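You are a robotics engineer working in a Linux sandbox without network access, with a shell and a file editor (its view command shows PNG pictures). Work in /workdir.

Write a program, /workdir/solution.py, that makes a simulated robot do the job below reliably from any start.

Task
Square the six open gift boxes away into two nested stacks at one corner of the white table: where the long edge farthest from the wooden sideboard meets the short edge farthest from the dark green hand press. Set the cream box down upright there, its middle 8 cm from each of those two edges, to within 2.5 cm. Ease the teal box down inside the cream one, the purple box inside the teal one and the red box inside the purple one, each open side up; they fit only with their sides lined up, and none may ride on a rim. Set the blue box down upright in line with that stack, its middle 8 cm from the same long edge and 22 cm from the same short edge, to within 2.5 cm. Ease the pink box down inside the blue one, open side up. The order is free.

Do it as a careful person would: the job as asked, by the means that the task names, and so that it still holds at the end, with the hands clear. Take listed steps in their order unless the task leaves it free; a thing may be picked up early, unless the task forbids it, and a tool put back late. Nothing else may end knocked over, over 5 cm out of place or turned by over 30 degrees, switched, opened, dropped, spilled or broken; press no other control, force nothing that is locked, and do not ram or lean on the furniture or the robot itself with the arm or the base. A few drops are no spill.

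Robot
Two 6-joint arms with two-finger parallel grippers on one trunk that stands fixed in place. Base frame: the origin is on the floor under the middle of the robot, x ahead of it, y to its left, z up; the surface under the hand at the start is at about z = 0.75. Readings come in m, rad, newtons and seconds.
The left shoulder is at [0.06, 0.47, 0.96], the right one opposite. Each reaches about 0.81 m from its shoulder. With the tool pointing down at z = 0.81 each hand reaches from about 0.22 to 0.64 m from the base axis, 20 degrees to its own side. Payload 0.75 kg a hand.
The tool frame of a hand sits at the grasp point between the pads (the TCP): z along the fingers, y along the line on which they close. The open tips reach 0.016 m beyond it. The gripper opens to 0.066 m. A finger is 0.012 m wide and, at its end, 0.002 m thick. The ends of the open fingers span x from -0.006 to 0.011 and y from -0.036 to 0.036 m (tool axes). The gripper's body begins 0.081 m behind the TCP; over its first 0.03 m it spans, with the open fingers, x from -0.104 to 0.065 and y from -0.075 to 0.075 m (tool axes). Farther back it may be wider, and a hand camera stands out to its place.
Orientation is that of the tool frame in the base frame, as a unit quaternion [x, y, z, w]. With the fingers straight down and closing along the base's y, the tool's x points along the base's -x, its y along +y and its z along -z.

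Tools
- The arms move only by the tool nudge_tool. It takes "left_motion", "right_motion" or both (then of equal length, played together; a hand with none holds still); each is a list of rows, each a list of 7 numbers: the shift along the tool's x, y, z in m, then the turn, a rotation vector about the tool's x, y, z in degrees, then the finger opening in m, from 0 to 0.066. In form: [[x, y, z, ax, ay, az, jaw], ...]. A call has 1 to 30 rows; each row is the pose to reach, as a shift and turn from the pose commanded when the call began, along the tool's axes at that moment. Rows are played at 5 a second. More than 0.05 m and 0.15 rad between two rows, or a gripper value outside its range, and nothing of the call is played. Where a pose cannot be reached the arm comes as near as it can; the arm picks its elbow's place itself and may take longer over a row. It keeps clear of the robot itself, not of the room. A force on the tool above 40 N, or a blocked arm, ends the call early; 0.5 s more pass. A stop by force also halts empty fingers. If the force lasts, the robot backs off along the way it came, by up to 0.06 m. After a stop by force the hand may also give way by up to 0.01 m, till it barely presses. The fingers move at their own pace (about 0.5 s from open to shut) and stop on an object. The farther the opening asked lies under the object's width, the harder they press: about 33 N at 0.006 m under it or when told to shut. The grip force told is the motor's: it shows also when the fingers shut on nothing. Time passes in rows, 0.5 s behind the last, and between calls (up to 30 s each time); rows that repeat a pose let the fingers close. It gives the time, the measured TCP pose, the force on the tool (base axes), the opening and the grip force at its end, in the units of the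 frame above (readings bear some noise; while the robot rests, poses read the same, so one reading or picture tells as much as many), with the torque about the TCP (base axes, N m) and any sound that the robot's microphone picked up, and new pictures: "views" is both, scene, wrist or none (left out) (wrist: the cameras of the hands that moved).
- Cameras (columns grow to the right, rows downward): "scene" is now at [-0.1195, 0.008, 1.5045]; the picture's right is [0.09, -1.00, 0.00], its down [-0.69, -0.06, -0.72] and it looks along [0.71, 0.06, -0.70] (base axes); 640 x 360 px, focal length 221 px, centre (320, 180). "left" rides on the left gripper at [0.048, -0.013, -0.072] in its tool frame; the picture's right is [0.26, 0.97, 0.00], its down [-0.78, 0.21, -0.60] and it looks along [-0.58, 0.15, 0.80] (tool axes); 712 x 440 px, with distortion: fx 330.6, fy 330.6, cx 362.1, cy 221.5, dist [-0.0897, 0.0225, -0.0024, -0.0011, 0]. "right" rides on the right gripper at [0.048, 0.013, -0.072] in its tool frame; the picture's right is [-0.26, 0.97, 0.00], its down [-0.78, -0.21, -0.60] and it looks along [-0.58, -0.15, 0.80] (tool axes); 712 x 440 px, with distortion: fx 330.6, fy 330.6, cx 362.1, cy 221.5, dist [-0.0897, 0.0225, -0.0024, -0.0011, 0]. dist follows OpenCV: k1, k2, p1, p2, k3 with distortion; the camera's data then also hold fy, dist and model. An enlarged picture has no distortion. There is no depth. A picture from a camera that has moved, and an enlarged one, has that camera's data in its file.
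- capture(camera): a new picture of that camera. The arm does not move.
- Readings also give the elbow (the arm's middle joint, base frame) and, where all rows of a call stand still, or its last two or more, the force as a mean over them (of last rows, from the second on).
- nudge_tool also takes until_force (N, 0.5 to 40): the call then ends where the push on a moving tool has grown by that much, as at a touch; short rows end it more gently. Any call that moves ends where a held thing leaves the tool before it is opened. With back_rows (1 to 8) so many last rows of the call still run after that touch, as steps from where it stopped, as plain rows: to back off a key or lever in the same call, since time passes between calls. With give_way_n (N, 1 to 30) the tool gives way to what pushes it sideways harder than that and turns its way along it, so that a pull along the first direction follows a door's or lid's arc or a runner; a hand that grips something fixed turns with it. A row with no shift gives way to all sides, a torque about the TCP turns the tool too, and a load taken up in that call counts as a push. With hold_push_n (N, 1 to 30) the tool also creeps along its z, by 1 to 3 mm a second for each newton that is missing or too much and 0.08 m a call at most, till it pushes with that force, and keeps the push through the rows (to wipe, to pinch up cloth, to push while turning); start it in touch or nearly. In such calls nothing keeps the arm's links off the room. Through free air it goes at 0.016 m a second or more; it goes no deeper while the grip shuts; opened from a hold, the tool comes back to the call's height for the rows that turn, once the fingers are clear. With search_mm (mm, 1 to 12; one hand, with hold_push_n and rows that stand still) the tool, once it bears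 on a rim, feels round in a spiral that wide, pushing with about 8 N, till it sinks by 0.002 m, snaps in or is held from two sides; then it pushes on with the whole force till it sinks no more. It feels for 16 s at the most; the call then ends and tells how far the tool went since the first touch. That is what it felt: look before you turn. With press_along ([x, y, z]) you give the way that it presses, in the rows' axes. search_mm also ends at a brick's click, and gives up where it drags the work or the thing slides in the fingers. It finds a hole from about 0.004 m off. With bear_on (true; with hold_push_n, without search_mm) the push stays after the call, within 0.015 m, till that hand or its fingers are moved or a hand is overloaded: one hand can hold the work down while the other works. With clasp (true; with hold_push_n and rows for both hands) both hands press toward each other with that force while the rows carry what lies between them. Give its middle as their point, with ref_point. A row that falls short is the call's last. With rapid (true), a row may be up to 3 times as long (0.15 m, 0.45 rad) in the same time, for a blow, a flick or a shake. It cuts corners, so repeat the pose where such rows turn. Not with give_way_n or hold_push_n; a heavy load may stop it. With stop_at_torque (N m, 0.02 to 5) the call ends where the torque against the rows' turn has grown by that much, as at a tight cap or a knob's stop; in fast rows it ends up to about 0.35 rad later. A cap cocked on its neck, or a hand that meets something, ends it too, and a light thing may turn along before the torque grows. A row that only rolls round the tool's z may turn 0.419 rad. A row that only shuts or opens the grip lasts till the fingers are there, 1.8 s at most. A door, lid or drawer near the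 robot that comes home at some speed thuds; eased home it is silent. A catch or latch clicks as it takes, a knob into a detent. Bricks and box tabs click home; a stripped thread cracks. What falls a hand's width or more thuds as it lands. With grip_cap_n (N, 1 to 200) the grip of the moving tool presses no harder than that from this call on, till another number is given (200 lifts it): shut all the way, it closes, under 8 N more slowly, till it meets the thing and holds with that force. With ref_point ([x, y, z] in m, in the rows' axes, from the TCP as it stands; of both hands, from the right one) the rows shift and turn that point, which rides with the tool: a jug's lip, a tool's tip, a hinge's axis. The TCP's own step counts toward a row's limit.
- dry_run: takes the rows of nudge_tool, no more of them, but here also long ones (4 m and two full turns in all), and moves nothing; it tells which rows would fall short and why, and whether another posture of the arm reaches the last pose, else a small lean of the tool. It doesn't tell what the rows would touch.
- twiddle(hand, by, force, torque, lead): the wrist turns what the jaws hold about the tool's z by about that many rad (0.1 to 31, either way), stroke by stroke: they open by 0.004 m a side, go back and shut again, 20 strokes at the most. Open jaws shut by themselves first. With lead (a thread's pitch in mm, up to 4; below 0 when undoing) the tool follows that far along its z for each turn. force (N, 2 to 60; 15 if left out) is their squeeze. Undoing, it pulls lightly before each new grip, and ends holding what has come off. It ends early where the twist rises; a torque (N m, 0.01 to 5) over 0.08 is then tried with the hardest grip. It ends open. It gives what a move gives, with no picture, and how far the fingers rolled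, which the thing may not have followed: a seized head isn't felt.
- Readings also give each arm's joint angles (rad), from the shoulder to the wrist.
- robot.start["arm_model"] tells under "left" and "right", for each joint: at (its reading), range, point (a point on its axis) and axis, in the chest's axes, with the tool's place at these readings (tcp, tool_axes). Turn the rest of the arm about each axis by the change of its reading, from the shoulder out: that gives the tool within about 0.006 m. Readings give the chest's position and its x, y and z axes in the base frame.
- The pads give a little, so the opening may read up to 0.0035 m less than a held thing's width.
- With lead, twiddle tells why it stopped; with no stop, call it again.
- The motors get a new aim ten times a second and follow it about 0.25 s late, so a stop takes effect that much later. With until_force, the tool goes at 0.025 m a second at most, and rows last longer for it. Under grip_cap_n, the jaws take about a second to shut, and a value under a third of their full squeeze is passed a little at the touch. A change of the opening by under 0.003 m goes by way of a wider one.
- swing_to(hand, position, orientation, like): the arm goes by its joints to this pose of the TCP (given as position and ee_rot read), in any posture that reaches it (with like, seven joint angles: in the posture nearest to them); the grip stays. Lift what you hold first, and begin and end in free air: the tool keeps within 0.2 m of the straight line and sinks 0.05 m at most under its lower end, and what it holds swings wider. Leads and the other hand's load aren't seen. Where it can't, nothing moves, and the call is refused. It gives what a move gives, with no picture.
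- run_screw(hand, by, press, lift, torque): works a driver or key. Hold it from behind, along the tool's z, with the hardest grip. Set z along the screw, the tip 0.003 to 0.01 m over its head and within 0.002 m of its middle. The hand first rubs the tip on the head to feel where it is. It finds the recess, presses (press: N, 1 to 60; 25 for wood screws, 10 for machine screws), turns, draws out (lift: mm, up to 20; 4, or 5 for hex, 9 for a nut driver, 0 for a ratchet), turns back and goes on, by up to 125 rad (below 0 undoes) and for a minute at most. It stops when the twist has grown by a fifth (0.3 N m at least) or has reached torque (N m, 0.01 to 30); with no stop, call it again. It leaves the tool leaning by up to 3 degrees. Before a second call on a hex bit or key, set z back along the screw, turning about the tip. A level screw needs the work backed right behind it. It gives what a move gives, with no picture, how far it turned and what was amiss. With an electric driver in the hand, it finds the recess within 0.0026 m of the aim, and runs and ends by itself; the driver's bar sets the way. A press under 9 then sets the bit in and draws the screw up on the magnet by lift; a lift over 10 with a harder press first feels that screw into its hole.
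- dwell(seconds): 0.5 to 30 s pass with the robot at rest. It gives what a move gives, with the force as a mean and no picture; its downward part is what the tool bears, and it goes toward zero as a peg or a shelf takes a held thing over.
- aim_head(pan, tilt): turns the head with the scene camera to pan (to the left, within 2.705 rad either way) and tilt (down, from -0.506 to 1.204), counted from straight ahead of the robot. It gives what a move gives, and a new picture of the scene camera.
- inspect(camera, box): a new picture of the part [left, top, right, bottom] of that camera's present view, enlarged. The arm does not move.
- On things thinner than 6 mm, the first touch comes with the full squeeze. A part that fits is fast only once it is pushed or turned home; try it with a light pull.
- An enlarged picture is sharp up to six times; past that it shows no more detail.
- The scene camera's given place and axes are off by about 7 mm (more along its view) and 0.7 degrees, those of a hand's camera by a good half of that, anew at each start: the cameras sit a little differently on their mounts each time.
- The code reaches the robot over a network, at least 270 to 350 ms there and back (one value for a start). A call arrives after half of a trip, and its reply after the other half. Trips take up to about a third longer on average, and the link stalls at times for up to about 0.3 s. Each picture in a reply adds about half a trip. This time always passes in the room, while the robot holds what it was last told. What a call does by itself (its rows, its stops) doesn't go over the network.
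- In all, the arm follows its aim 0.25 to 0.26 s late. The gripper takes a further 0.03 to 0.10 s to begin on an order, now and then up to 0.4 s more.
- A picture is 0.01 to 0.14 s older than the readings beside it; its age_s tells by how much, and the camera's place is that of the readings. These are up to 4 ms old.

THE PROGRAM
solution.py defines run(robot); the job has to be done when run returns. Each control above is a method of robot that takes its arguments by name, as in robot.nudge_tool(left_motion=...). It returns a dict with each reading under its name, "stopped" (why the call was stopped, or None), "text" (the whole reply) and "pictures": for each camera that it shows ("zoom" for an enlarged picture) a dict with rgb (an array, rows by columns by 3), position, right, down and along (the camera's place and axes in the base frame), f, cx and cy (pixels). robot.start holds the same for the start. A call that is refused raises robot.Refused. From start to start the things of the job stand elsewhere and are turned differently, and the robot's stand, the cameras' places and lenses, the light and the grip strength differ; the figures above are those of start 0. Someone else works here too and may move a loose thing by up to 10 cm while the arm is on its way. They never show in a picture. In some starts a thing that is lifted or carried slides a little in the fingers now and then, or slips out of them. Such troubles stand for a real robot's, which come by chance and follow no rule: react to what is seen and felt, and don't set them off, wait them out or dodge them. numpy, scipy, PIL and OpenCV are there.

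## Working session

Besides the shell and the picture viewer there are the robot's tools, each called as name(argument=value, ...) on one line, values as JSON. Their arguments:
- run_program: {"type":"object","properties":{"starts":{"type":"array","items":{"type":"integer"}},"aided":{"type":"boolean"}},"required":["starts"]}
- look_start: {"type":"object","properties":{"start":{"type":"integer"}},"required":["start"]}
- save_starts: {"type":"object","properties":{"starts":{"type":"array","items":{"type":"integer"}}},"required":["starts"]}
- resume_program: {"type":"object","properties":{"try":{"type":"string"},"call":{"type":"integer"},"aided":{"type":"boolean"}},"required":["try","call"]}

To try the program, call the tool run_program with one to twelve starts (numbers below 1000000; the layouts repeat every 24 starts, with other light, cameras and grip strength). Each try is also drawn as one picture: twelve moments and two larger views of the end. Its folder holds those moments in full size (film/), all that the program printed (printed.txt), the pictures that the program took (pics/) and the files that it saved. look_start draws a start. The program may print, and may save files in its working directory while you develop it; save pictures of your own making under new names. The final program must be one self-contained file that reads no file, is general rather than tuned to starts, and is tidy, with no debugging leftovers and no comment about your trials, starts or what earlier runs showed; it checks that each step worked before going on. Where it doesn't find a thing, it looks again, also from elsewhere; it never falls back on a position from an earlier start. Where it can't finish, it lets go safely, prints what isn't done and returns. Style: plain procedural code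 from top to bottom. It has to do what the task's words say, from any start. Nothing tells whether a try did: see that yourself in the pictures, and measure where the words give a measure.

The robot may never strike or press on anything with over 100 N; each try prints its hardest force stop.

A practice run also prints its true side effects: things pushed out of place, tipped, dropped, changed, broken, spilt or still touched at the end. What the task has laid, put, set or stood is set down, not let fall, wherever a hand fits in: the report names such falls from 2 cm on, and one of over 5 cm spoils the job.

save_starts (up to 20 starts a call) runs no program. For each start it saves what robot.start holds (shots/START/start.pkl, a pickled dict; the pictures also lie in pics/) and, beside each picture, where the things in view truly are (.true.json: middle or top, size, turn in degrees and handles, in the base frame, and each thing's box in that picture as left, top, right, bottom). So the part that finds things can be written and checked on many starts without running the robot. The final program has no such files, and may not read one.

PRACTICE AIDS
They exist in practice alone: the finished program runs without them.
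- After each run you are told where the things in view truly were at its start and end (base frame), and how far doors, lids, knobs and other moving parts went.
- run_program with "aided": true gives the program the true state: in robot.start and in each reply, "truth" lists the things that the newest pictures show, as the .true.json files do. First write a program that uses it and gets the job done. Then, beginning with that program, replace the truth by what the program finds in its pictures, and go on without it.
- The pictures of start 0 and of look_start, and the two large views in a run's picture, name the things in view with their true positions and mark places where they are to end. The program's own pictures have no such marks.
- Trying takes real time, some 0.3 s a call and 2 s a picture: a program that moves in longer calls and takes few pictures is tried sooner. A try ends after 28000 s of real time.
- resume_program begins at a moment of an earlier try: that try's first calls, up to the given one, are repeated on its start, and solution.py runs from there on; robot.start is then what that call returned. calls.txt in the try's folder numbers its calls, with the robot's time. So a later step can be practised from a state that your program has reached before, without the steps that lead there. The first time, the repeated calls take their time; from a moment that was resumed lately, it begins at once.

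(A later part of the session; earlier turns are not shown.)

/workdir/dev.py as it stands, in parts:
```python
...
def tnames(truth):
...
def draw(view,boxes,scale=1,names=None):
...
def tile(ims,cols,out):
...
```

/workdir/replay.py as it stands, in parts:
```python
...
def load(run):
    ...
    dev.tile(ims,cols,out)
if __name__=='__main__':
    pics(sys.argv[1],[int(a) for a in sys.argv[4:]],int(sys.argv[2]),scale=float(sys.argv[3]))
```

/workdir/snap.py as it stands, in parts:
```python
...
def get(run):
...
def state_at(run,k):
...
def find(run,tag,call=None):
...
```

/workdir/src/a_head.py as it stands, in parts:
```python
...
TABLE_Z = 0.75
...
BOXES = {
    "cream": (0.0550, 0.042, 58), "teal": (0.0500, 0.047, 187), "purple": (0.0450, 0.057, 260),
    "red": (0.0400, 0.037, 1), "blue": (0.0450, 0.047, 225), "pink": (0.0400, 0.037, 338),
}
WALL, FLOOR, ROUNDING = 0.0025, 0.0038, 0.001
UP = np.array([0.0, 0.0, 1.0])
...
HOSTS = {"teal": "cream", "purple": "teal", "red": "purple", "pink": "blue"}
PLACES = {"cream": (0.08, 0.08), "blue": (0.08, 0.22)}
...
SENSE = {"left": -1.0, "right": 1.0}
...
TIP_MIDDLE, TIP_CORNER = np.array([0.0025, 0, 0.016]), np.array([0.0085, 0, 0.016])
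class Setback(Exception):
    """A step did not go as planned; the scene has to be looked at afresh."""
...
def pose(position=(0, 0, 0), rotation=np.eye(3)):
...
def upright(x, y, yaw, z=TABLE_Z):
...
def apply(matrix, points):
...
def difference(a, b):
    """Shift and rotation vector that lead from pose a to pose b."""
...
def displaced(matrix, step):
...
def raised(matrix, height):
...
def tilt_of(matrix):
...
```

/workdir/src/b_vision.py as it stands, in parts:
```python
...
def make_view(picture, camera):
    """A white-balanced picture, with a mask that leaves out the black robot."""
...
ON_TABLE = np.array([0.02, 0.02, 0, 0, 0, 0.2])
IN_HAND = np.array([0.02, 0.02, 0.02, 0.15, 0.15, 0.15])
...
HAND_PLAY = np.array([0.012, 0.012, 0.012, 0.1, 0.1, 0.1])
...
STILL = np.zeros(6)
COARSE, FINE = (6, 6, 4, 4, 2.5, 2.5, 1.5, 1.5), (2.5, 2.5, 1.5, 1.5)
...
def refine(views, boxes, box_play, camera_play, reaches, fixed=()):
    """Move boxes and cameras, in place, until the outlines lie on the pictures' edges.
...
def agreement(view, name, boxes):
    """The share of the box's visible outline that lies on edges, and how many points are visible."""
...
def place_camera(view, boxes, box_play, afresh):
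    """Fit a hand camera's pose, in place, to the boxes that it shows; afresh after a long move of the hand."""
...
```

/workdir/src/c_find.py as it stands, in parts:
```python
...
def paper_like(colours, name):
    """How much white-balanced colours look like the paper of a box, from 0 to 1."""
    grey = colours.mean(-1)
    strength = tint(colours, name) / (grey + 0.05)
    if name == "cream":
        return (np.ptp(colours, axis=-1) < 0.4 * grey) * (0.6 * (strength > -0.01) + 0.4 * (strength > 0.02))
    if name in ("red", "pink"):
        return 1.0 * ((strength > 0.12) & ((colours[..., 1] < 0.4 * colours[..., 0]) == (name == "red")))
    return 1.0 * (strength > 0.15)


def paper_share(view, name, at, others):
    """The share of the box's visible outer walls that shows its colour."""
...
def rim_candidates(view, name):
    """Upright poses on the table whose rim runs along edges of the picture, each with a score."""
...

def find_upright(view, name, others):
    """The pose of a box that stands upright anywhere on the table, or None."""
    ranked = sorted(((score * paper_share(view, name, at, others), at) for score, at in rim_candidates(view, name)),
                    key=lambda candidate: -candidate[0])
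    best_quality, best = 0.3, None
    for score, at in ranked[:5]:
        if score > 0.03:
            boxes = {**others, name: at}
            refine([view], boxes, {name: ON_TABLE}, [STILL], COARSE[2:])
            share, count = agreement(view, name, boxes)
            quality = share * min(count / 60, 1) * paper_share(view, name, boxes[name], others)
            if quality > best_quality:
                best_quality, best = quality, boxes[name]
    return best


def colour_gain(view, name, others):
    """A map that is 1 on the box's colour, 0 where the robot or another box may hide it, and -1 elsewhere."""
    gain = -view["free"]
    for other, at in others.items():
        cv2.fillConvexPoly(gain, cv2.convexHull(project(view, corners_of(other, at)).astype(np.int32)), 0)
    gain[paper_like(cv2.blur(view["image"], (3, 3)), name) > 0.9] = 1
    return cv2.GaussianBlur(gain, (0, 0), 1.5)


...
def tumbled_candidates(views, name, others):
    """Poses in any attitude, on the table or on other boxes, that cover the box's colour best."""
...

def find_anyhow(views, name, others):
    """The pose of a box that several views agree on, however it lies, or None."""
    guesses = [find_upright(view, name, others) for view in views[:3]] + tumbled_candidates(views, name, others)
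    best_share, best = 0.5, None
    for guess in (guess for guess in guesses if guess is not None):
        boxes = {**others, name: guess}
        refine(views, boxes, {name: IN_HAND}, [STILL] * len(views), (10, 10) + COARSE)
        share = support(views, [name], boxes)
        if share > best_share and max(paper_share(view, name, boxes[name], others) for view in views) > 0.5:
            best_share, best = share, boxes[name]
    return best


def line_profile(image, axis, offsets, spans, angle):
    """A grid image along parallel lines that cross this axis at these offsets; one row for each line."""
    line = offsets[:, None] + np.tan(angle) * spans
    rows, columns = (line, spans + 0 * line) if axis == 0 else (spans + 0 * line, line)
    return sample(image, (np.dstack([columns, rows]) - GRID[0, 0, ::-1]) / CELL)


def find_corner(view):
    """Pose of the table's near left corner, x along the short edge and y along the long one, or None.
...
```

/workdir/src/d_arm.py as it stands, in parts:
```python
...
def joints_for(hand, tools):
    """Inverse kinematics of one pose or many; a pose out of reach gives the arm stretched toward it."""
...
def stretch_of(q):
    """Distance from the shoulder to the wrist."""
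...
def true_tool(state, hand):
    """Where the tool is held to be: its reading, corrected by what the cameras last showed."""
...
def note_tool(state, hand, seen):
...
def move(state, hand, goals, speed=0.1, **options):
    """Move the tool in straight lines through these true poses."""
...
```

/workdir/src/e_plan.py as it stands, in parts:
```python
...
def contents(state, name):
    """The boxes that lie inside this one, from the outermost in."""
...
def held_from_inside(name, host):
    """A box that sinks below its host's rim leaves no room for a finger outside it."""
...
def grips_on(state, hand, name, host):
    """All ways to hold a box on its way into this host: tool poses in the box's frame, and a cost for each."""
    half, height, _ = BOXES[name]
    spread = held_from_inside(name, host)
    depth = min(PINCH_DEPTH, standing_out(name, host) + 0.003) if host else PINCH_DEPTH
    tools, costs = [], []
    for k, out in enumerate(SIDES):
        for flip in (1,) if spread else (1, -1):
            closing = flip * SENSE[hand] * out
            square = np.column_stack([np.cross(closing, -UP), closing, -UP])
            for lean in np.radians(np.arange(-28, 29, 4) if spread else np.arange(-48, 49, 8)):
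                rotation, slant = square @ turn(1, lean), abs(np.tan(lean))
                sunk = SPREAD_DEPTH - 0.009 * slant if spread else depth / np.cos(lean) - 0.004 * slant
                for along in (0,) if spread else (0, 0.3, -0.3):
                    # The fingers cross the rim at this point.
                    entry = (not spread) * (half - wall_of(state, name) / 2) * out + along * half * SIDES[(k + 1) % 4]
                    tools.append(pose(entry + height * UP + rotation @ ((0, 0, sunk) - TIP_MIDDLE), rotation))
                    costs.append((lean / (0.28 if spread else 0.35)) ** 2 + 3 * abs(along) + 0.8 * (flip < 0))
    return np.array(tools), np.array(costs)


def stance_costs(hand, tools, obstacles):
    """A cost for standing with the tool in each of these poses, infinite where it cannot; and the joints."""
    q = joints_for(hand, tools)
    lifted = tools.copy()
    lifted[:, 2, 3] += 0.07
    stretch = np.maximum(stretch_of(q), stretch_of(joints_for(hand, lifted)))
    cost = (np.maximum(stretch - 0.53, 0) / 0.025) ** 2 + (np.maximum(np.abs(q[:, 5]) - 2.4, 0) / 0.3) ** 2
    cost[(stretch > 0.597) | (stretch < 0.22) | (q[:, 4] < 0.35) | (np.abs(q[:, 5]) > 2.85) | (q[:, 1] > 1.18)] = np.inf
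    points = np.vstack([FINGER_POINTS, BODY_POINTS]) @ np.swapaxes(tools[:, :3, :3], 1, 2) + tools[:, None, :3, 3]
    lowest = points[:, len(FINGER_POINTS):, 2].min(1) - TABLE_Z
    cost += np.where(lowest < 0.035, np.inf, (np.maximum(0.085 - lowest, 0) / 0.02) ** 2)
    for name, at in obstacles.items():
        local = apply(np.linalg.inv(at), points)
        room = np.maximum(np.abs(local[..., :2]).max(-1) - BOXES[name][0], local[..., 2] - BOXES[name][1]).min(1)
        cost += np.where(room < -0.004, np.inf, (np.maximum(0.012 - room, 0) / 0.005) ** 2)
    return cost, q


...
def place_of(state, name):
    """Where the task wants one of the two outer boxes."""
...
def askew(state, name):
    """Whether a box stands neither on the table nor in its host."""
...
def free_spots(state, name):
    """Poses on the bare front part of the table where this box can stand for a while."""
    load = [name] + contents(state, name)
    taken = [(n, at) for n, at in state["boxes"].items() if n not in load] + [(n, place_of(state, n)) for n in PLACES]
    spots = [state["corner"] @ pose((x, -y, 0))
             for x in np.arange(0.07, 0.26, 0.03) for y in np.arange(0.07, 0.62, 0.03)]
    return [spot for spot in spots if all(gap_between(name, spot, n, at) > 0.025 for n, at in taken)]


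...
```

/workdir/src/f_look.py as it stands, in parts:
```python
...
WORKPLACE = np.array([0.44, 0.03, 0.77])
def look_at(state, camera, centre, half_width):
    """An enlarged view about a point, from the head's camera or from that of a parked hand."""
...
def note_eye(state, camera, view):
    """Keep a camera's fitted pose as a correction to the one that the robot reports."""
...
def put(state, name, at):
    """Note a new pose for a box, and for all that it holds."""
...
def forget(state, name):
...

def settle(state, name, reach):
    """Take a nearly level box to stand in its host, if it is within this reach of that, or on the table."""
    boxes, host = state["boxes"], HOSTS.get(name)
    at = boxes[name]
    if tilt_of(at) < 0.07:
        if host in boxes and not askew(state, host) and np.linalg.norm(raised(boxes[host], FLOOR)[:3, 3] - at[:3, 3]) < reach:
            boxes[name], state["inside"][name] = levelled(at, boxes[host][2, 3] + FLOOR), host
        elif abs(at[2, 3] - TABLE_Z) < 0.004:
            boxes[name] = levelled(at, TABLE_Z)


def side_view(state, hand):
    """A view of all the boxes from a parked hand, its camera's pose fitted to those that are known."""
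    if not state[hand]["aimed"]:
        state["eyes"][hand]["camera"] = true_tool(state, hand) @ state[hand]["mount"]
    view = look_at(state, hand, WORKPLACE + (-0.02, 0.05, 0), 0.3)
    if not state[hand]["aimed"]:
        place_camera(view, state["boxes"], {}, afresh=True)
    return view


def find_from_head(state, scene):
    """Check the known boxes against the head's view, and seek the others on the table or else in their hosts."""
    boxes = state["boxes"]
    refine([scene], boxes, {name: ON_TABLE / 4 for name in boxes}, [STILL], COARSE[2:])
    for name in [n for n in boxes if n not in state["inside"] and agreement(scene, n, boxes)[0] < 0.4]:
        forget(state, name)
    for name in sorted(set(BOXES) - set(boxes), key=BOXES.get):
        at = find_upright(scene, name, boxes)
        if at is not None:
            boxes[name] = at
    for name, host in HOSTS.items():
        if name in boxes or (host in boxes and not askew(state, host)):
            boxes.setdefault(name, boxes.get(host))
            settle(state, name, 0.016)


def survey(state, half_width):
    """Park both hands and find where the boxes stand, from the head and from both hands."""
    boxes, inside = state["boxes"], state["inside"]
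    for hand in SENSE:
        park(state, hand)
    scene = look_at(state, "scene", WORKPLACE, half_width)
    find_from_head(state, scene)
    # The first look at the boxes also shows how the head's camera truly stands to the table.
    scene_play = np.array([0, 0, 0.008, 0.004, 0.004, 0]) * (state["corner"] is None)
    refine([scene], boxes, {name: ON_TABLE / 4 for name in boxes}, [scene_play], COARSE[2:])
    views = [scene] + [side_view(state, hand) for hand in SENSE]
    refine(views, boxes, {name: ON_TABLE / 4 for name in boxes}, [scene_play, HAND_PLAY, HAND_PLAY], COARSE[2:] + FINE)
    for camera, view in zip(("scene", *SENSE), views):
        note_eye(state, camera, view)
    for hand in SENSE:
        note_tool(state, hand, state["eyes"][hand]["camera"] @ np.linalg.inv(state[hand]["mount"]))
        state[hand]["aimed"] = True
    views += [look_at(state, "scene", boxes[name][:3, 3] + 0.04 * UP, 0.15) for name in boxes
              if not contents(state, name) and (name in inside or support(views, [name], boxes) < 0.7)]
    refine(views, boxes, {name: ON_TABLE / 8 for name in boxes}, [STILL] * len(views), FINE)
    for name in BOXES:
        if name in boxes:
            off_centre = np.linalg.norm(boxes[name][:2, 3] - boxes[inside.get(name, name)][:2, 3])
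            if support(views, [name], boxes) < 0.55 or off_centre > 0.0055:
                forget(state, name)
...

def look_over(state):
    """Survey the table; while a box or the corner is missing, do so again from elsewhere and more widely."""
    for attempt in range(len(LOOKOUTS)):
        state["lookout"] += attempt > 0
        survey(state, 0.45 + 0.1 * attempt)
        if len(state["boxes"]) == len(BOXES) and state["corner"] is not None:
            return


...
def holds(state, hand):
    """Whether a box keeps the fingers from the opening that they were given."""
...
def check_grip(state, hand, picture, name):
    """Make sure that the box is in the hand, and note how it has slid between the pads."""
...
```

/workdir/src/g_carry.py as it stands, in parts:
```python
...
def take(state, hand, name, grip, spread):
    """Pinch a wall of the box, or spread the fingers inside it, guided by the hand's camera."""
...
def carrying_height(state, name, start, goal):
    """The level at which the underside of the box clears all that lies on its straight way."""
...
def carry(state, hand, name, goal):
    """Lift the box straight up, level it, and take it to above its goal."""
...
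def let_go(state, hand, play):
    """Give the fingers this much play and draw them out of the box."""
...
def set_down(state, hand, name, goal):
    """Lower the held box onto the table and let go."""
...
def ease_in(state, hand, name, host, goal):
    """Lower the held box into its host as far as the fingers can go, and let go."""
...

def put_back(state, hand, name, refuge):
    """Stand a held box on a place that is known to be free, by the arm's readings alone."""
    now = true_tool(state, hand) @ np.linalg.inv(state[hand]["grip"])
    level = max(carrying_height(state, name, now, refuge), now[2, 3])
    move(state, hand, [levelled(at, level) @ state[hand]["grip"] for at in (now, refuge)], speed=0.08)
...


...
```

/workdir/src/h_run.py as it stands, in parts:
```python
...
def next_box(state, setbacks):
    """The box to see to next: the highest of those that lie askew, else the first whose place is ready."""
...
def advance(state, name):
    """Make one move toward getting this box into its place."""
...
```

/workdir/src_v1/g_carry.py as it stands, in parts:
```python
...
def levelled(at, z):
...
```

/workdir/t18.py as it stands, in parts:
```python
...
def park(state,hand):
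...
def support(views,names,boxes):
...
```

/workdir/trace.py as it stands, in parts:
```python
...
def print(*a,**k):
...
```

View /workdir/v/a.png

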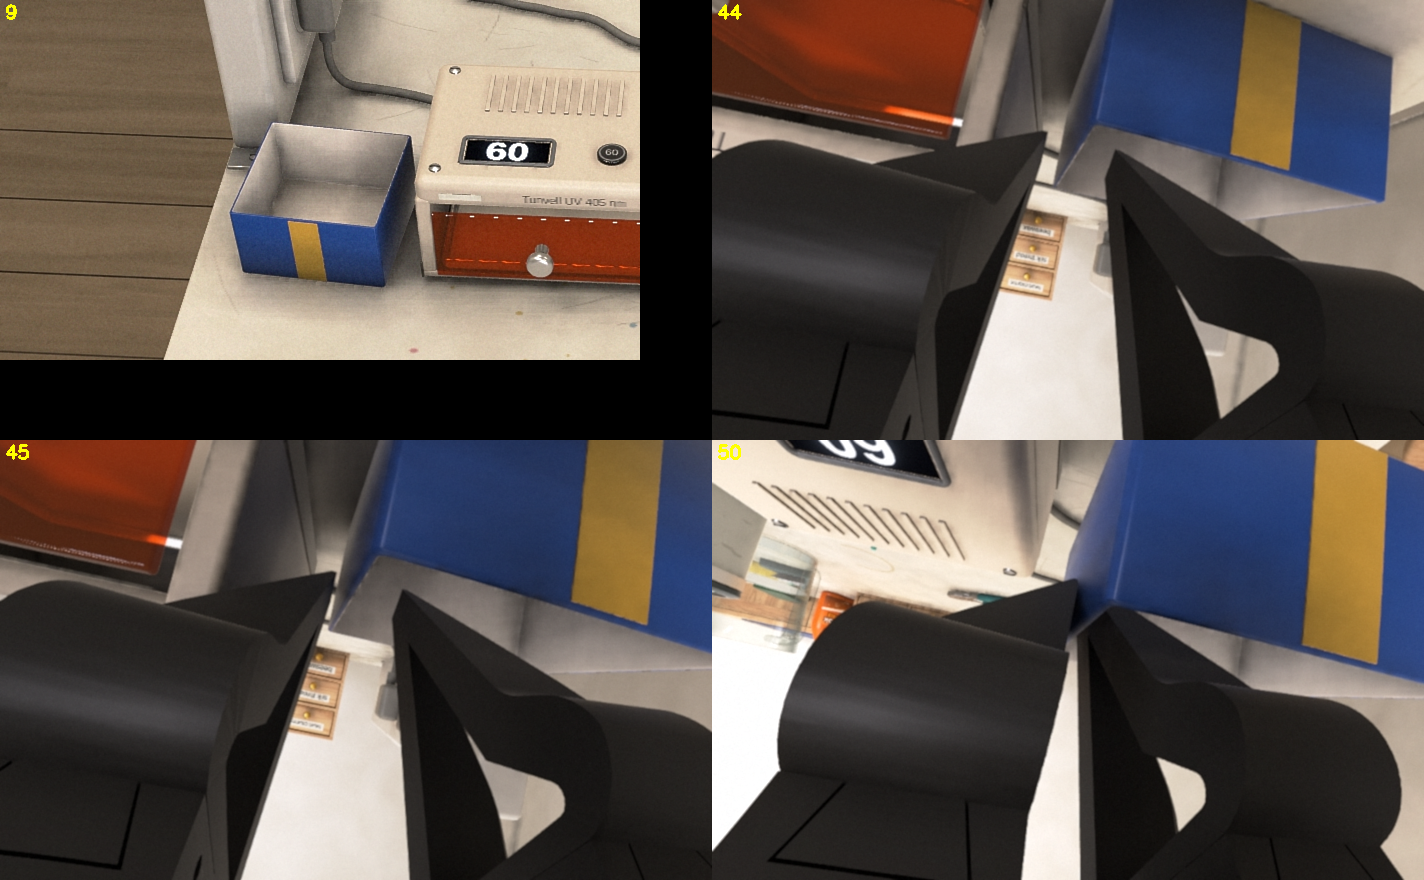

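```bash
cd /workdir && cp -r src src_v2 && python3 - <<'EOF'
import re
def sub(f,a,b):
    s=open('src/'+f).read();assert s.count(a)==1,(f,a,s.count(a));open('src/'+f,'w').write(s.replace(a,b))
# ---- finding
sub('c_find.py','''    if name in ("red", "pink"):
        return 1.0 * ((strength > 0.12) & ((colours[..., 1] < 0.4 * colours[..., 0]) == (name == "red")))
    return 1.0 * (strength > 0.15)''','''    red, green, blue = np.moveaxis(colours, -1, 0)
    if name == "red":
        return 1.0 * ((strength > 0.12) & (green < 0.4 * red) & (green - blue < 0.12 * (red - blue)))
    if name == "pink":
        return 1.0 * ((strength > 0.12) & (green >= 0.4 * red))
    return 1.0 * (strength > 0.15)''')
s=open('src/c_find.py').read()
a=s.index('def find_upright');b=s.index('def colour_gain')
s=s[:a]+'''def best_fit(views, name, others, guesses, play, reaches):
    """Fit a box from each of several guesses: the support of the best fit that shows its colour, and its pose."""
    fits = [(0.0, None)]
    for guess in guesses:
        boxes = {**others, name: guess}
        refine(views, boxes, {name: play}, [STILL] * len(views), reaches)
        if max(paper_share(view, name, boxes[name], others) for view in views) > 0.5:
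            fits.append((support(views, [name], boxes), boxes[name]))
    return max(fits, key=lambda fit: fit[0])


def around(at):
    return [displaced(at, np.r_[x, y, np.zeros(4)]) for x in (0, -0.007, 0.007) for y in (0, -0.007, 0.007)]


def find_upright(view, name, others):
    """The pose of a box that stands upright anywhere on the table, or None."""
    ranked = sorted(((score * paper_share(view, name, at, others), at) for score, at in rim_candidates(view, name)),
                    key=lambda candidate: -candidate[0])
    best_quality, best = 0.3, None
    for rank, (score, guess) in enumerate(ranked[:5]):
        if score > 0.03:
            share, at = best_fit([view], name, others, around(guess) if rank < 2 else [guess], ON_TABLE, COARSE[2:])
            if at is not None:
                count = agreement(view, name, {**others, name: at})[1]
                quality = share * min(count / 60, 1) * paper_share(view, name, at, others)
                if quality > best_quality:
                    best_quality, best = quality, at
    return best


'''+s[b:]
a=s.index('def find_anyhow');b=s.index('def line_profile')
s=s[:a]+'''def find_anyhow(views, name, others):
    """The pose of a box that the views of several cameras agree on, however it lies, or None."""
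    found = [at for at in (find_upright(view, name, others) for view in views) if at is not None]
    standing = best_fit(views, name, others, [guess for at in found for guess in around(at)], ON_TABLE, COARSE)
    if standing[0] > 0.75:
        return standing[1]
    lying = best_fit(views, name, others, found + tumbled_candidates(views, name, others), IN_HAND, (10, 10) + COARSE)
    share, at = standing if standing[0] > lying[0] - 0.1 else lying
    return at if share > 0.5 else None


'''+s[b:]
open('src/c_find.py','w').write(s)

# ---- survey
s=open('src/f_look.py').read()
a=s.index('def settle');b=s.index('def side_view')
s=s[:a]+'''def settle(state, name, reach):
    """Take a nearly level box to stand in its host, if it is within this reach of that, or on the table."""
    boxes, host = state["boxes"], HOSTS.get(name)
    at = boxes[name]
    seat = raised(boxes[host], FLOOR) if host in boxes and not askew(state, host) else None
    if tilt_of(at) < 0.07:
        if seat is not None and np.linalg.norm(difference(seat, at)[:3]) < reach:
            boxes[name], state["inside"][name] = levelled(at, seat[2, 3]), host
        elif abs(at[2, 3] - TABLE_Z) < 0.008:
            boxes[name] = levelled(at, TABLE_Z)


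def suppose_nested(state):
    """Take each box that is not to be seen on the table to be in its host, until pictures tell otherwise."""
    boxes = state["boxes"]
    for name, host in HOSTS.items():
        if name in boxes or (host in boxes and not askew(state, host)):
            boxes.setdefault(name, boxes.get(host))
            settle(state, name, 0.016)


def verify(state, views):
    """Fit the boxes closely to the views, and forget those that the views do not bear out."""
    boxes = state["boxes"]
    refine(views, boxes, {name: ON_TABLE / 8 for name in boxes}, [STILL] * len(views), FINE)
    for name in BOXES:
        if name in boxes:
            off_centre = np.linalg.norm(boxes[name][:2, 3] - boxes[state["inside"].get(name, name)][:2, 3])
            if support(views, [name], boxes) < 0.53 or off_centre > 0.0055:
                forget(state, name)


'''+s[b:]
a=s.index('def find_from_head');b=s.index('def look_over')
s=s[:a]+'''def find_from_head(state, scene):
    """Check the known boxes against the head's view, and seek the others on the table or else in their hosts."""
    boxes = state["boxes"]
    refine([scene], boxes, {name: ON_TABLE / 4 for name in boxes}, [STILL], COARSE[2:])
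    outer = [name for name in boxes if name not in state["inside"]]
    for name in [n for n in outer if askew(state, n) or agreement(scene, n, boxes)[0] < 0.4]:
        forget(state, name)
    for name in sorted(set(BOXES) - set(boxes), key=BOXES.get):
        at = find_upright(scene, name, boxes)
        if at is not None:
            boxes[name] = at
    suppose_nested(state)


def survey(state, half_width):
    """Park both hands and find where the boxes stand, from the head and from both hands."""
    boxes, inside = state["boxes"], state["inside"]
    for hand in SENSE:
        park(state, hand)
    scene = look_at(state, "scene", WORKPLACE, half_width)
    find_from_head(state, scene)
    # The first look at the boxes also shows how the head's camera truly stands to the table.
    scene_play = np.array([0, 0, 0.008, 0.004, 0.004, 0]) * (state["corner"] is None)
    refine([scene], boxes, {name: ON_TABLE / 4 for name in boxes}, [scene_play], COARSE[2:])
    wide = [scene] + [side_view(state, hand) for hand in SENSE]
    refine(wide, boxes, {name: ON_TABLE / 4 for name in boxes}, [scene_play, HAND_PLAY, HAND_PLAY], COARSE[2:] + FINE)
    for camera, view in zip(("scene", *SENSE), wide):
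        note_eye(state, camera, view)
    for hand in SENSE:
        note_tool(state, hand, state["eyes"][hand]["camera"] @ np.linalg.inv(state[hand]["mount"]))
        state[hand]["aimed"] = True
    views = wide + [look_at(state, "scene", boxes[name][:3, 3] + 0.04 * UP, 0.15) for name in boxes
                    if not contents(state, name) and (name in inside or support(wide, [name], boxes) < 0.7)]
    verify(state, views)
    if len(boxes) < len(BOXES):
        suppose_nested(state)
        verify(state, views)
    for name in [n for n in BOXES if n not in boxes]:
        at = find_anyhow(wide, name, boxes)
        if at is not None:
            boxes[name] = at
            settle(state, name, 0.006)
    for view in wide:
        if state["corner"] is None:
            state["corner"] = find_corner(view)
    return views


'''+s[b:]
open('src/f_look.py','w').write(s)

# ---- planner
sub('e_plan.py','for along in (0,) if spread else (0, 0.3, -0.3):','for along in (0,) if spread else (0, 0.3, -0.3, 0.55, -0.55):')
sub('e_plan.py','+ 3 * abs(along) + 0.8 * (flip < 0))','+ 11 * along ** 2 + 0.8 * (flip < 0))')
sub('e_plan.py','''    cost = (np.maximum(stretch - 0.53, 0) / 0.025) ** 2 + (np.maximum(np.abs(q[:, 5]) - 2.4, 0) / 0.3) ** 2
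    cost[(stretch > 0.597) | (stretch < 0.22) | (q[:, 4] < 0.35) | (np.abs(q[:, 5]) > 2.85) | (q[:, 1] > 1.18)] = np.inf
''','''    roll = np.abs(q[:, 5])
    # Near full stretch the joints' friction alone reads as a force that stops the arm.
    cost = excess(stretch - 0.53, 0.025) + excess(stretch - 0.56, 0.005) + excess(roll - 2.4, 0.3)
    cost[(stretch > 0.597) | (stretch < 0.22) | (q[:, 1] > 1.18) | (q[:, 4] < 0.35) | (roll > 2.85)] = np.inf
''')
sub('e_plan.py','(np.maximum(0.085 - lowest, 0) / 0.02) ** 2','excess(0.085 - lowest, 0.02)')
sub('e_plan.py','(np.maximum(0.012 - room, 0) / 0.005) ** 2','excess(0.012 - room, 0.005)')
sub('e_plan.py','def stance_costs','''def excess(amount, scale):
    return (np.maximum(amount, 0) / scale) ** 2


def stance_costs''')
sub('e_plan.py','''    taken = [(n, at) for n, at in state["boxes"].items() if n not in load] + [(n, place_of(state, n)) for n in PLACES]
''','''    taken = [(n, at) for n, at in state["boxes"].items() if n not in load]
    taken += [(n, place_of(state, n)) for n in PLACES if n != name]
''')
# ---- put back
s=open('src/g_carry.py').read()
a=s.index('def put_back');
s=s[:a]+'''def put_back(state, hand, name, refuges):
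    """Stand a held box on the first of these free places that the arm gets to, by its readings alone."""
    grip = state[hand]["grip"]
    for refuge in refuges:
        now = true_tool(state, hand) @ np.linalg.inv(grip)
        level = max(carrying_height(state, name, now, refuge), now[2, 3])
        try:
            if holds(state, hand):
                move(state, hand, [levelled(at, level) @ grip for at in (now, refuge)], speed=0.08)
                move(state, hand, [refuge @ grip], speed=0.04, touching=True)
            return
        except (Setback, state["robot"].Refused) as setback:
            print("Setback:", setback)


def shift_box(state, name, plan, host=None):
    """Take a box to the goal of its plan: into the host if there is one, else onto the table."""
    _, hand, grip, goal = plan
    if hand is None:
        raise Setback(f"no hand can take the {name} box")
    origin = state["boxes"][name]
    refuges = [goal] * 2 * askew(state, name) + [origin] * 3
    try:
        take(state, hand, name, grip, held_from_inside(name, host))
        carry(state, hand, name, goal)
        if host:
            ease_in(state, hand, name, host, goal)
        else:
            set_down(state, hand, name, goal)
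    except (Setback, state["robot"].Refused):
        state[hand]["failed"][name].append(origin @ grip)
        if holds(state, hand):
            put_back(state, hand, name, refuges)
        forget(state, name)
        if holds(state, hand):
            let_go(state, hand, 0.014)
        state[hand]["grip"] = None
        raise
'''
open('src/g_carry.py','w').write(s)
EOF
cat > t8.py <<'EOF'
from dev import *
import json,dev,multiprocessing as mp
def layout(s):
    T={}
    for c in ('scene','left','right'):
      for ss in (s,s+24):
        if ss<40:
          for t in json.load(open(f'shots/{ss}/pics/000_{c}.true.json'))['things']: T[(t['name'],tuple(t.get('centre',t.get('top'))))]=t
    st=[t for t in T.values() if t['name'].startswith('table')]
    top=st[0]['top'] if st else {7:[0.46,-0.65],17:[0.36,-0.65]}[s]
    return tnames(list(T.values())),upright(top[0]-0.13,top[1]+0.98,0)
def fresh(B,c):
    return {'boxes':B,'corner':c,'inside':{},**{h:{'failed':{n:[] for n in BOXES}} for h in SENSE}}
def simulate(S,show=3):
    o=[]
    def shift(state,name,plan,host=None):
        c,h,g,goal=plan
        if h is None: raise Setback('none '+name)
        st=[stretch_of(joints_for(h,raised(a@g,z))) for a in (state['boxes'][name],goal) for z in (0,0.07)]
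        tip=apply(state['boxes'][name]@g,TIP_MIDDLE)-state['boxes'][name][:3,3]
        direct=host or (name in PLACES and np.linalg.norm((goal-place_of(state,name))[:2,3])<0.001)
        o.append(name[:2]+('' if direct else '>spot')+(':%s%.1f/%d/%.3f'%(h[0],c,round(np.degrees(np.arccos(-g[2,2]))),max(st))+('(%d,%d)'%tuple(tip[:2]*1e3) if name=='blue' else '') if c>show else ''))
        put(state,name,goal)
        if host: state['inside'][name]=host
    dev.shift_box=shift
    for _ in range(20):
        n=next_box(S,dict.fromkeys(BOXES,0))
        if n is None: break
        try: advance(S,n)
        except Setback as e: o.append(str(e));break
    return o
def one(s):
    B,c=layout(s);t0=time.time();b=B['blue'][:2,3].copy()
    return '%d %s blue %s %.0fs'%(s,' '.join(simulate(fresh(B,c))),b,time.time()-t0)
if __name__=='__main__':
    cv2.setNumThreads(1)
    with mp.Pool(2) as P:
        for r in P.imap(one,range(24)): print(r)
EOF
OMP_NUM_THREADS=1 python3 t8.py
```

```text
0 cr te pu:l9.3/32/0.563 re>spot:l17.9/40/0.565 re bl:l9.5/40/0.554(-9,42) pi:r4.9/20/0.555 blue [0.69 0.18] 9s
1 cr te pu:l7.2/32/0.563 re>spot:r14.2/0/0.496 re>spot:l4.0/24/0.555 re bl:l3.7/24/0.546(-3,44) pi blue [0.63 0.17] 3s
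2 cr te pu:l3.2/24/0.538 re>spot:r3.0/8/0.538 re bl:l3.7/24/0.548(0,44) pi>spot:r5.5/24/0.542 pi blue [0.66 0.26] 2s
3 cr te pu:l5.0/24/0.563 re>spot:r14.1/0/0.504 re>spot:l4.0/24/0.555 re bl:l9.5/40/0.557(-42,-12) pi blue [0.63 0.07] 8s
4 cr te pu re>spot:r3.8/0/0.493 re:l3.8/16/0.562 bl:l8.2/32/0.562(-12,42) pi:r5.3/20/0.556 blue [0.69 0.21] 9s
5 cr te pu re>spot:l6.6/32/0.554 re bl:l9.2/40/0.559(-20,-39) pi:r4.7/20/0.556 blue [0.71 0.22] 6s
6 cr te pu re>spot:r3.8/0/0.493 re:l3.8/16/0.562 bl:l4.5/32/0.549(16,41) pi:r6.2/24/0.548 blue [0.63 0.14] 5s
7 cr te pu:l3.1/24/0.543 re>spot re bl:l3.7/32/0.548(-7,-43) pi>spot:r10.1/32/0.554 pi blue [0.68 0.28] 3s
8 cr te pu re>spot:r5.9/24/0.561 re bl>spot:l11.7/40/0.561(-46,-3) bl pi blue [0.68 0.16] 8s
9 cr te pu re:l4.5/20/0.557 bl pi>spot pi blue [0.66 0.27] 2s
10 cr te pu re>spot re bl pi>spot pi blue [0.61 0.27] 2s
11 cr te pu re bl:l5.2/32/0.552(-38,-21) pi>spot pi blue [0.7  0.28] 7s
12 cr te pu re>spot re bl pi blue [0.6  0.22] 1s
13 cr te pu:l8.5/32/0.559 re>spot:r14.1/0/0.504 re>spot:l7.3/24/0.555 re:l3.5/16/0.561 bl:l4.4/32/0.556(-39,-19) pi blue [0.62 0.12] 2s
14 cr te pu re>spot re bl pi blue [0.6  0.23] 1s
15 cr te pu re:l4.9/20/0.561 bl:l3.8/24/0.558(-8,43) pi:r4.8/20/0.556 blue [0.63 0.14] 0s
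16 cr te pu re>spot re bl pi blue [0.57 0.13] 1s
17 cr te pu re bl pi>spot pi blue [0.56 0.27] 2s
18 cr te pu re>spot:r6.3/24/0.561 re bl pi blue [0.6  0.19] 1s
19 cr te pu re>spot re bl pi:r3.4/16/0.547 blue [0.58 0.1 ] 1s
20 cr te pu re>spot:r5.7/24/0.561 re bl:l4.5/32/0.558(-16,-41) pi blue [0.64 0.16] 1s
21 cr te pu re>spot re bl:l4.2/32/0.543(8,43) pi blue [0.67 0.25] 1s
22 cr te pu re:l3.0/16/0.555 bl:l12.9/40/0.563(-11,44) pi>spot:r5.6/24/0.556 pi blue [0.74 0.25] 8s
23 cr te pu re>spot re bl pi>spot pi blue [0.64 0.26] 3s
```

```bash
cd /workdir && export OMP_NUM_THREADS=1 && time python3 bench2.py 2>&1 | tail -40
```

```text
true cream 155 [0.68 0.73 0.89 0.98 1.  ] ('015_start26', 161)
true teal 40 [0.67 0.68 0.87 0.93 0.96] ('015_start22', 96)
true purple 59 [0.74 0.8  0.87 0.94 0.99] ('015_start22', 129)
true red 96 [0.82 0.86 0.97 0.99 1.  ] ('014_start13', 1)
true blue 155 [0.56 0.63 0.88 0.98 1.  ] ('015_start20', 61)
true pink 139 [0.8  0.87 0.94 0.98 1.  ] ('015_start20', 124)
nest teal 115 [0.65 0.87 0.96 0.99 1.  ] ('015_start27', 120)
nest purple 96 [0.77 0.82 0.94 0.99 1.  ] ('015_start22', 195)
nest red 59 [0.66 0.75 0.94 1.   1.  ] ('015_start30', 157)
nest pink 16 [0.78 0.82 0.94 1.   1.  ] ('015_start20', 271)
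false teal 40 [0.16 0.17 0.25 0.39 0.46] ('015_start26', 1)
false purple 59 [0.   0.   0.19 0.32 0.4 ] ('015_start26', 67)
false red 96 [0.1  0.12 0.19 0.31 0.38] ('014_start13', 57)
false pink 139 [0.   0.13 0.19 0.28 0.35] ('015_start20', 30)
real	5m4.956s
user	9m47.415s
sys	0m3.243s
```

```bash
cd /workdir && export OMP_NUM_THREADS=1 && (python3 t15.py 015_start2{0,1,2,4,5} > /tmp/a.txt 2>&1 &) ; cat > t21.py <<'EOF'
import snap,dev,sys,glob,os
from snap import *
np.set_printoptions(precision=1)
R=[]
for run in sys.argv[1:]:
    L=get(run)[0]
    for k in find(run,'check_grip'):
        st,args,n=state_at(run,k);hand,name=args
        g0=st[hand]['grip']
        try: check_grip(st,hand,L[n][2]['pictures'][hand],name)
        except Setback as e: print(run,n,e);continue
        v=make_view(L[n][2]['pictures'][hand],true_tool(st,hand)@st[hand]['mount']);a=agreement(v,name,{name:st['boxes'][name]})
        d=difference(g0,st[hand]['grip'])*U
        if a[0]<0.6 or np.abs(d).max()>3: print(run,n,name,'%.2f:%d'%a,d)
        R.append(a[0])
    st,args,n=state_at(run,find(run,'survey')[1]);r=st['robot']
    st0,args,n=state_at(run,find(run,'survey')[0]);r=st0['robot']
    while r.L[r.i+1][0]!='inspect': r.i+=1
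    st0['eyes']['scene']['offset']=st['eyes']['scene']['offset']
    c=find_corner(look_at(st0,'scene',WORKPLACE,0.45));print(run,'corner',difference(st['corner'],c)*U)
print(len(R),np.percentile(R,[5,25,50])*100)
EOF
python3 t21.py 015_start2{0,1,2,4,5,6,7,8,9} 015_start3{0,1}; sleep 20; cat /tmp/a.txt
```

```text
015_start20 corner [0. 0. 0. 0. 0. 0.]
015_start21 13 cream 0.57:49 [-0.1 -0.2 -0.3 -0.1  0.2 -0. ]
015_start21 37 teal 0.56:66 [ 1.3  0.1 -1.3 -0.1  0.3  0.1]
015_start21 39 teal 0.60:62 [ 0.1  0.1  0.1 -0.4  0.2  0. ]
015_start21 corner [ 3.   0.5  0.   0.   0.  -0.4]
015_start22 48 blue 0.03:64 [0. 0. 0. 0. 0. 0.]
015_start22 49 blue 0.45:60 [-0.3  0.2 -2.  -0.1 -1.2  0.1]
015_start22 50 blue 0.49:67 [ 1.8  0.7  0.3 -0.1  5.  -0.1]
015_start22 143 purple 0.54:80 [-0.8  0.5  0.9  0.1 -0.7  0.1]
015_start22 144 purple 0.56:80 [-0.8  0.4  1.   0.2 -0.5  0.1]
015_start22 145 purple 0.58:86 [-0.7  0.   0.8 -0.3 -0.4 -0.1]
015_start22 corner [0. 0. 0. 0. 0. 0.]
015_start24 110 purple 0.54:69 [-0.5  1.8  7.9  2.1 -0.3  0. ]
015_start24 111 purple 0.75:72 [-0.1 -0.6  3.7  1.  -0.6  0.2]
015_start24 146 purple 0.53:101 [ 0.3  1.8  6.4 -0.9  0.1 -0. ]
015_start24 294 pink 0.11:95 [0. 0. 0. 0. 0. 0.]
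015_start24 corner [0. 0. 0. 0. 0. 0.]
015_start25 16 cream 0.71:84 [ 1.1  0.2  0.5 -0.4  3.1 -0.1]
015_start25 corner [0. 0. 0. 0. 0. 0.]
015_start26 24 cream 0.53:68 [ 0.4  0.1 -0.4  0.2 -0.1  0.1]
015_start26 25 cream 0.54:72 [-0.1 -0.1 -0.2  0.4 -0.2  0.2]
015_start26 81 purple 0.74:81 [-0.2 -0.7  4.5 -0.   0.5 -0.2]
015_start26 115 red 0.75:85 [-0.1  0.1  5.8  0.1 -0.5 -0.1]
015_start26 corner [0. 0. 0. 0. 0. 0.]
015_start27 corner [0. 0. 0. 0. 0. 0.]
015_start28 corner [0. 0. 0. 0. 0. 0.]
015_start29 corner [0. 0. 0. 0. 0. 0.]
015_start30 14 cream 0.32:96 [0. 0. 0. 0. 0. 0.]
015_start30 15 cream 0.29:93 [0. 0. 0. 0. 0. 0.]
015_start30 16 cream 0.30:96 [0. 0. 0. 0. 0. 0.]
015_start30 236 blue 0.57:46 [ 0.  -0.2  0.1 -0.4 -0.   0.1]
015_start30 corner [0. 0. 0. 0. 0. 0.]
015_start31 41 teal 0.88:58 [ 0.1 -0.1  7.   0.7 -1.1 -0. ]
015_start31 175 blue 0.72:58 [-0.3  0.4  4.7  4.7 -0.4  0.1]
015_start31 corner [0. 0. 0. 0. 0. 0.]
301 [57.1 70.7 76.3]
015_start20 187 red  0.55:88 [ 0.  -0.1  0.3  0.1 -0.  -0. ]
015_start22 43 blue  0.58:92 [ 1.   0.3 -0.6  0.4  0.6  0.2]
015_start22 44 blue  0.58:91 [-0.3 -0.8 -0.2 -0.1 -0.  -0.2]
015_start22 45 blue  0.45:75 [ 0.1  0.3  1.3 -0.1 -1.   0. ]
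015_start22 46 blue  0.45:75 [-0.1  0.3  0.2  0.1 -0.   0.1]
015_start22 47 blue  0.50:76 [-0.3  0.5 -0.8  0.1  0.2  0.2]
015_start22 65 blue  0.64:102 [ 1.5 -0.2  0.7  0.2 -1.1  0. ]
015_start22 66 blue  0.51:94 [ 0.2  0.  -0.1  0.3 -0.2  0. ]
015_start22 67 blue  0.52:93 [ 0.3  0.4 -0.2 -0.  -0.1  0.2]
015_start22 68 blue FAILED 0.45:76 [ 0.9 -0.7  1.5  0.3 -0.6 -0.4]
015_start22 81 blue  0.53:105 [-0.5 -0.2 -0.9  0.1 -0.2  0.1]
015_start22 141 purple  0.59:116 [ 0.1 -1.4  0.3  0.2  0.1  0.1]
015_start24 107 purple  0.55:100 [ 0.3  0.   0.7  0.2 -0.   0. ]
015_start25 71 purple  0.62:80 [ 0.7  0.   0.5 -0.1 -0.2 -0.1]
015_start25 107 red FAILED 0.14:118 [ 1.3 -2.9 -0.6  0.3 -0.  -0. ]
153 [54.1 75.5 84.8]
```

```bash
cd /workdir && cat > t22.py <<'EOF'
import snap,dev,sys
from snap import *
ims=[]
for a in sys.argv[1:]:
    run,n=a.split(':');n=int(n);L=get(run)[0]
    if find(run,'check_grip',n):
        st,(hand,name),n=state_at(run,find(run,'check_grip',n)[0])
        check_grip(st,hand,L[n][2]['pictures'][hand],name)
        v=make_view(L[n][2]['pictures'][hand],true_tool(st,hand)@st[hand]['mount']);ims.append(draw(v,{name:st['boxes'][name]}))
    else:
        st,(hand,name,af),n=state_at(run,find(run,'sight',n)[0])
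        v=make_view(L[n][2]['pictures'][hand],true_tool(st,hand)@st[hand]['mount']);place_camera(v,st['boxes'],{name:ON_TABLE/20},af is True);ims.append(draw(v,st['boxes']))
tile(ims,2,'v/a.png')
EOF
python3 t22.py 015_start30:13 015_start30:14 015_start22:45 015_start22:48 015_start24:294 015_start24:107; sed -n 8,22p runs/015_start30/trace.txt | cut -c1-200
```

```text
#8 SHIFT cream -> [364. 210.] left cost 0.0 lean 0 q [0.8 0.7 1.5 0.  1.  2.4] [ 0.6  0.6  1.7 -0.   0.9  2.2] mount [-1.6 -2.6  0.7] {1: 1}
#10   sight cream 0.85:111 err [ 7.6  9.1 -0.1  0.1  0.4  1.3] miss [-2.1 -0.7 93.  -0.  -0.6  0.4]
#11   sight cream 0.85:109 err [ 7.4  8.3 -0.2  0.1  0.5  1.4] miss [-1.4 -0.9 49.3 -0.2  0.1 -0.3]
#12   sight cream 0.81:93 err [7.9 8.8 0.3 0.2 0.5 1.5] miss [-1.1  0.5 24.7  0.3  0.1 -0.3]
#13   sight cream 0.60:88 err [6.8 8.6 0.  0.3 0.6 1.5] miss [-0.3 -0.2  0.3  0.2  0.3  0.3]
#14   grip cream 0.31:91 w 2.2 change [0. 0. 0. 0. 0. 0.] depth 13.7 wall -1.3
#15   grip cream 0.28:85 w 2.2 change [0. 0. 0. 0. 0. 0.] depth 13.7 wall -1.3
#16   grip cream 0.29:87 w 2.2 change [0. 0. 0. 0. 0. 0.] depth 13.7 wall -1.3
#18   watch cream 0.83:152/0.70:126 at [361.8 208.5] z [33.1 33.3 29.3 29.1] yaw -0.2 TRUE [0.356, 0.201, 0.805] [0.783, 0.827] tilt 1 err [ 3.2  7.  -1.7  0.4 -1.4  0.9]
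#21   watch cream 0.68:150/0.62:137 at [363.6 211.4] z [7.7 7.5 7.7 7.9] yaw -0.2 TRUE [0.359, 0.203, 0.781] [0.758, 0.803] tilt 1 err [ 4.1  6.8 -0.7  0.3 -1.5  0.9]
#24   watch cream 0.77:149/0.71:141 at [365.7 210.5] z [ 0.3  0.1 -0.2 -0. ] yaw -0.1 TRUE [0.36, 0.202, 0.773] [0.75, 0.795] tilt 1 err [ 4.7  6.7  0.1  0.4 -1.6  0.9]
#35 survey t=80 corner [284. 290.] {} errL [ 4.5  5.2 -0.7 -0.3  0.5  1.2] errR [10.  11.1 -5.6 -2.8 -0.2  0.9]
      red [ 409.3 -101.2  750. ] 7.6 tilt 0.0 0.75:142/0.86:142/0.98:130/0.00:0/0.00:0
      pink [529.4 -48.3 750. ] -39.7 tilt 0.0 0.77:142/0.85:114/0.95:63/0.72:40/0.00:0
      blue [634.1 154.6 750. ] -10.7 tilt 0.0 0.45:131/0.62:42/0.74:73/0.23:131/0.31:83
```

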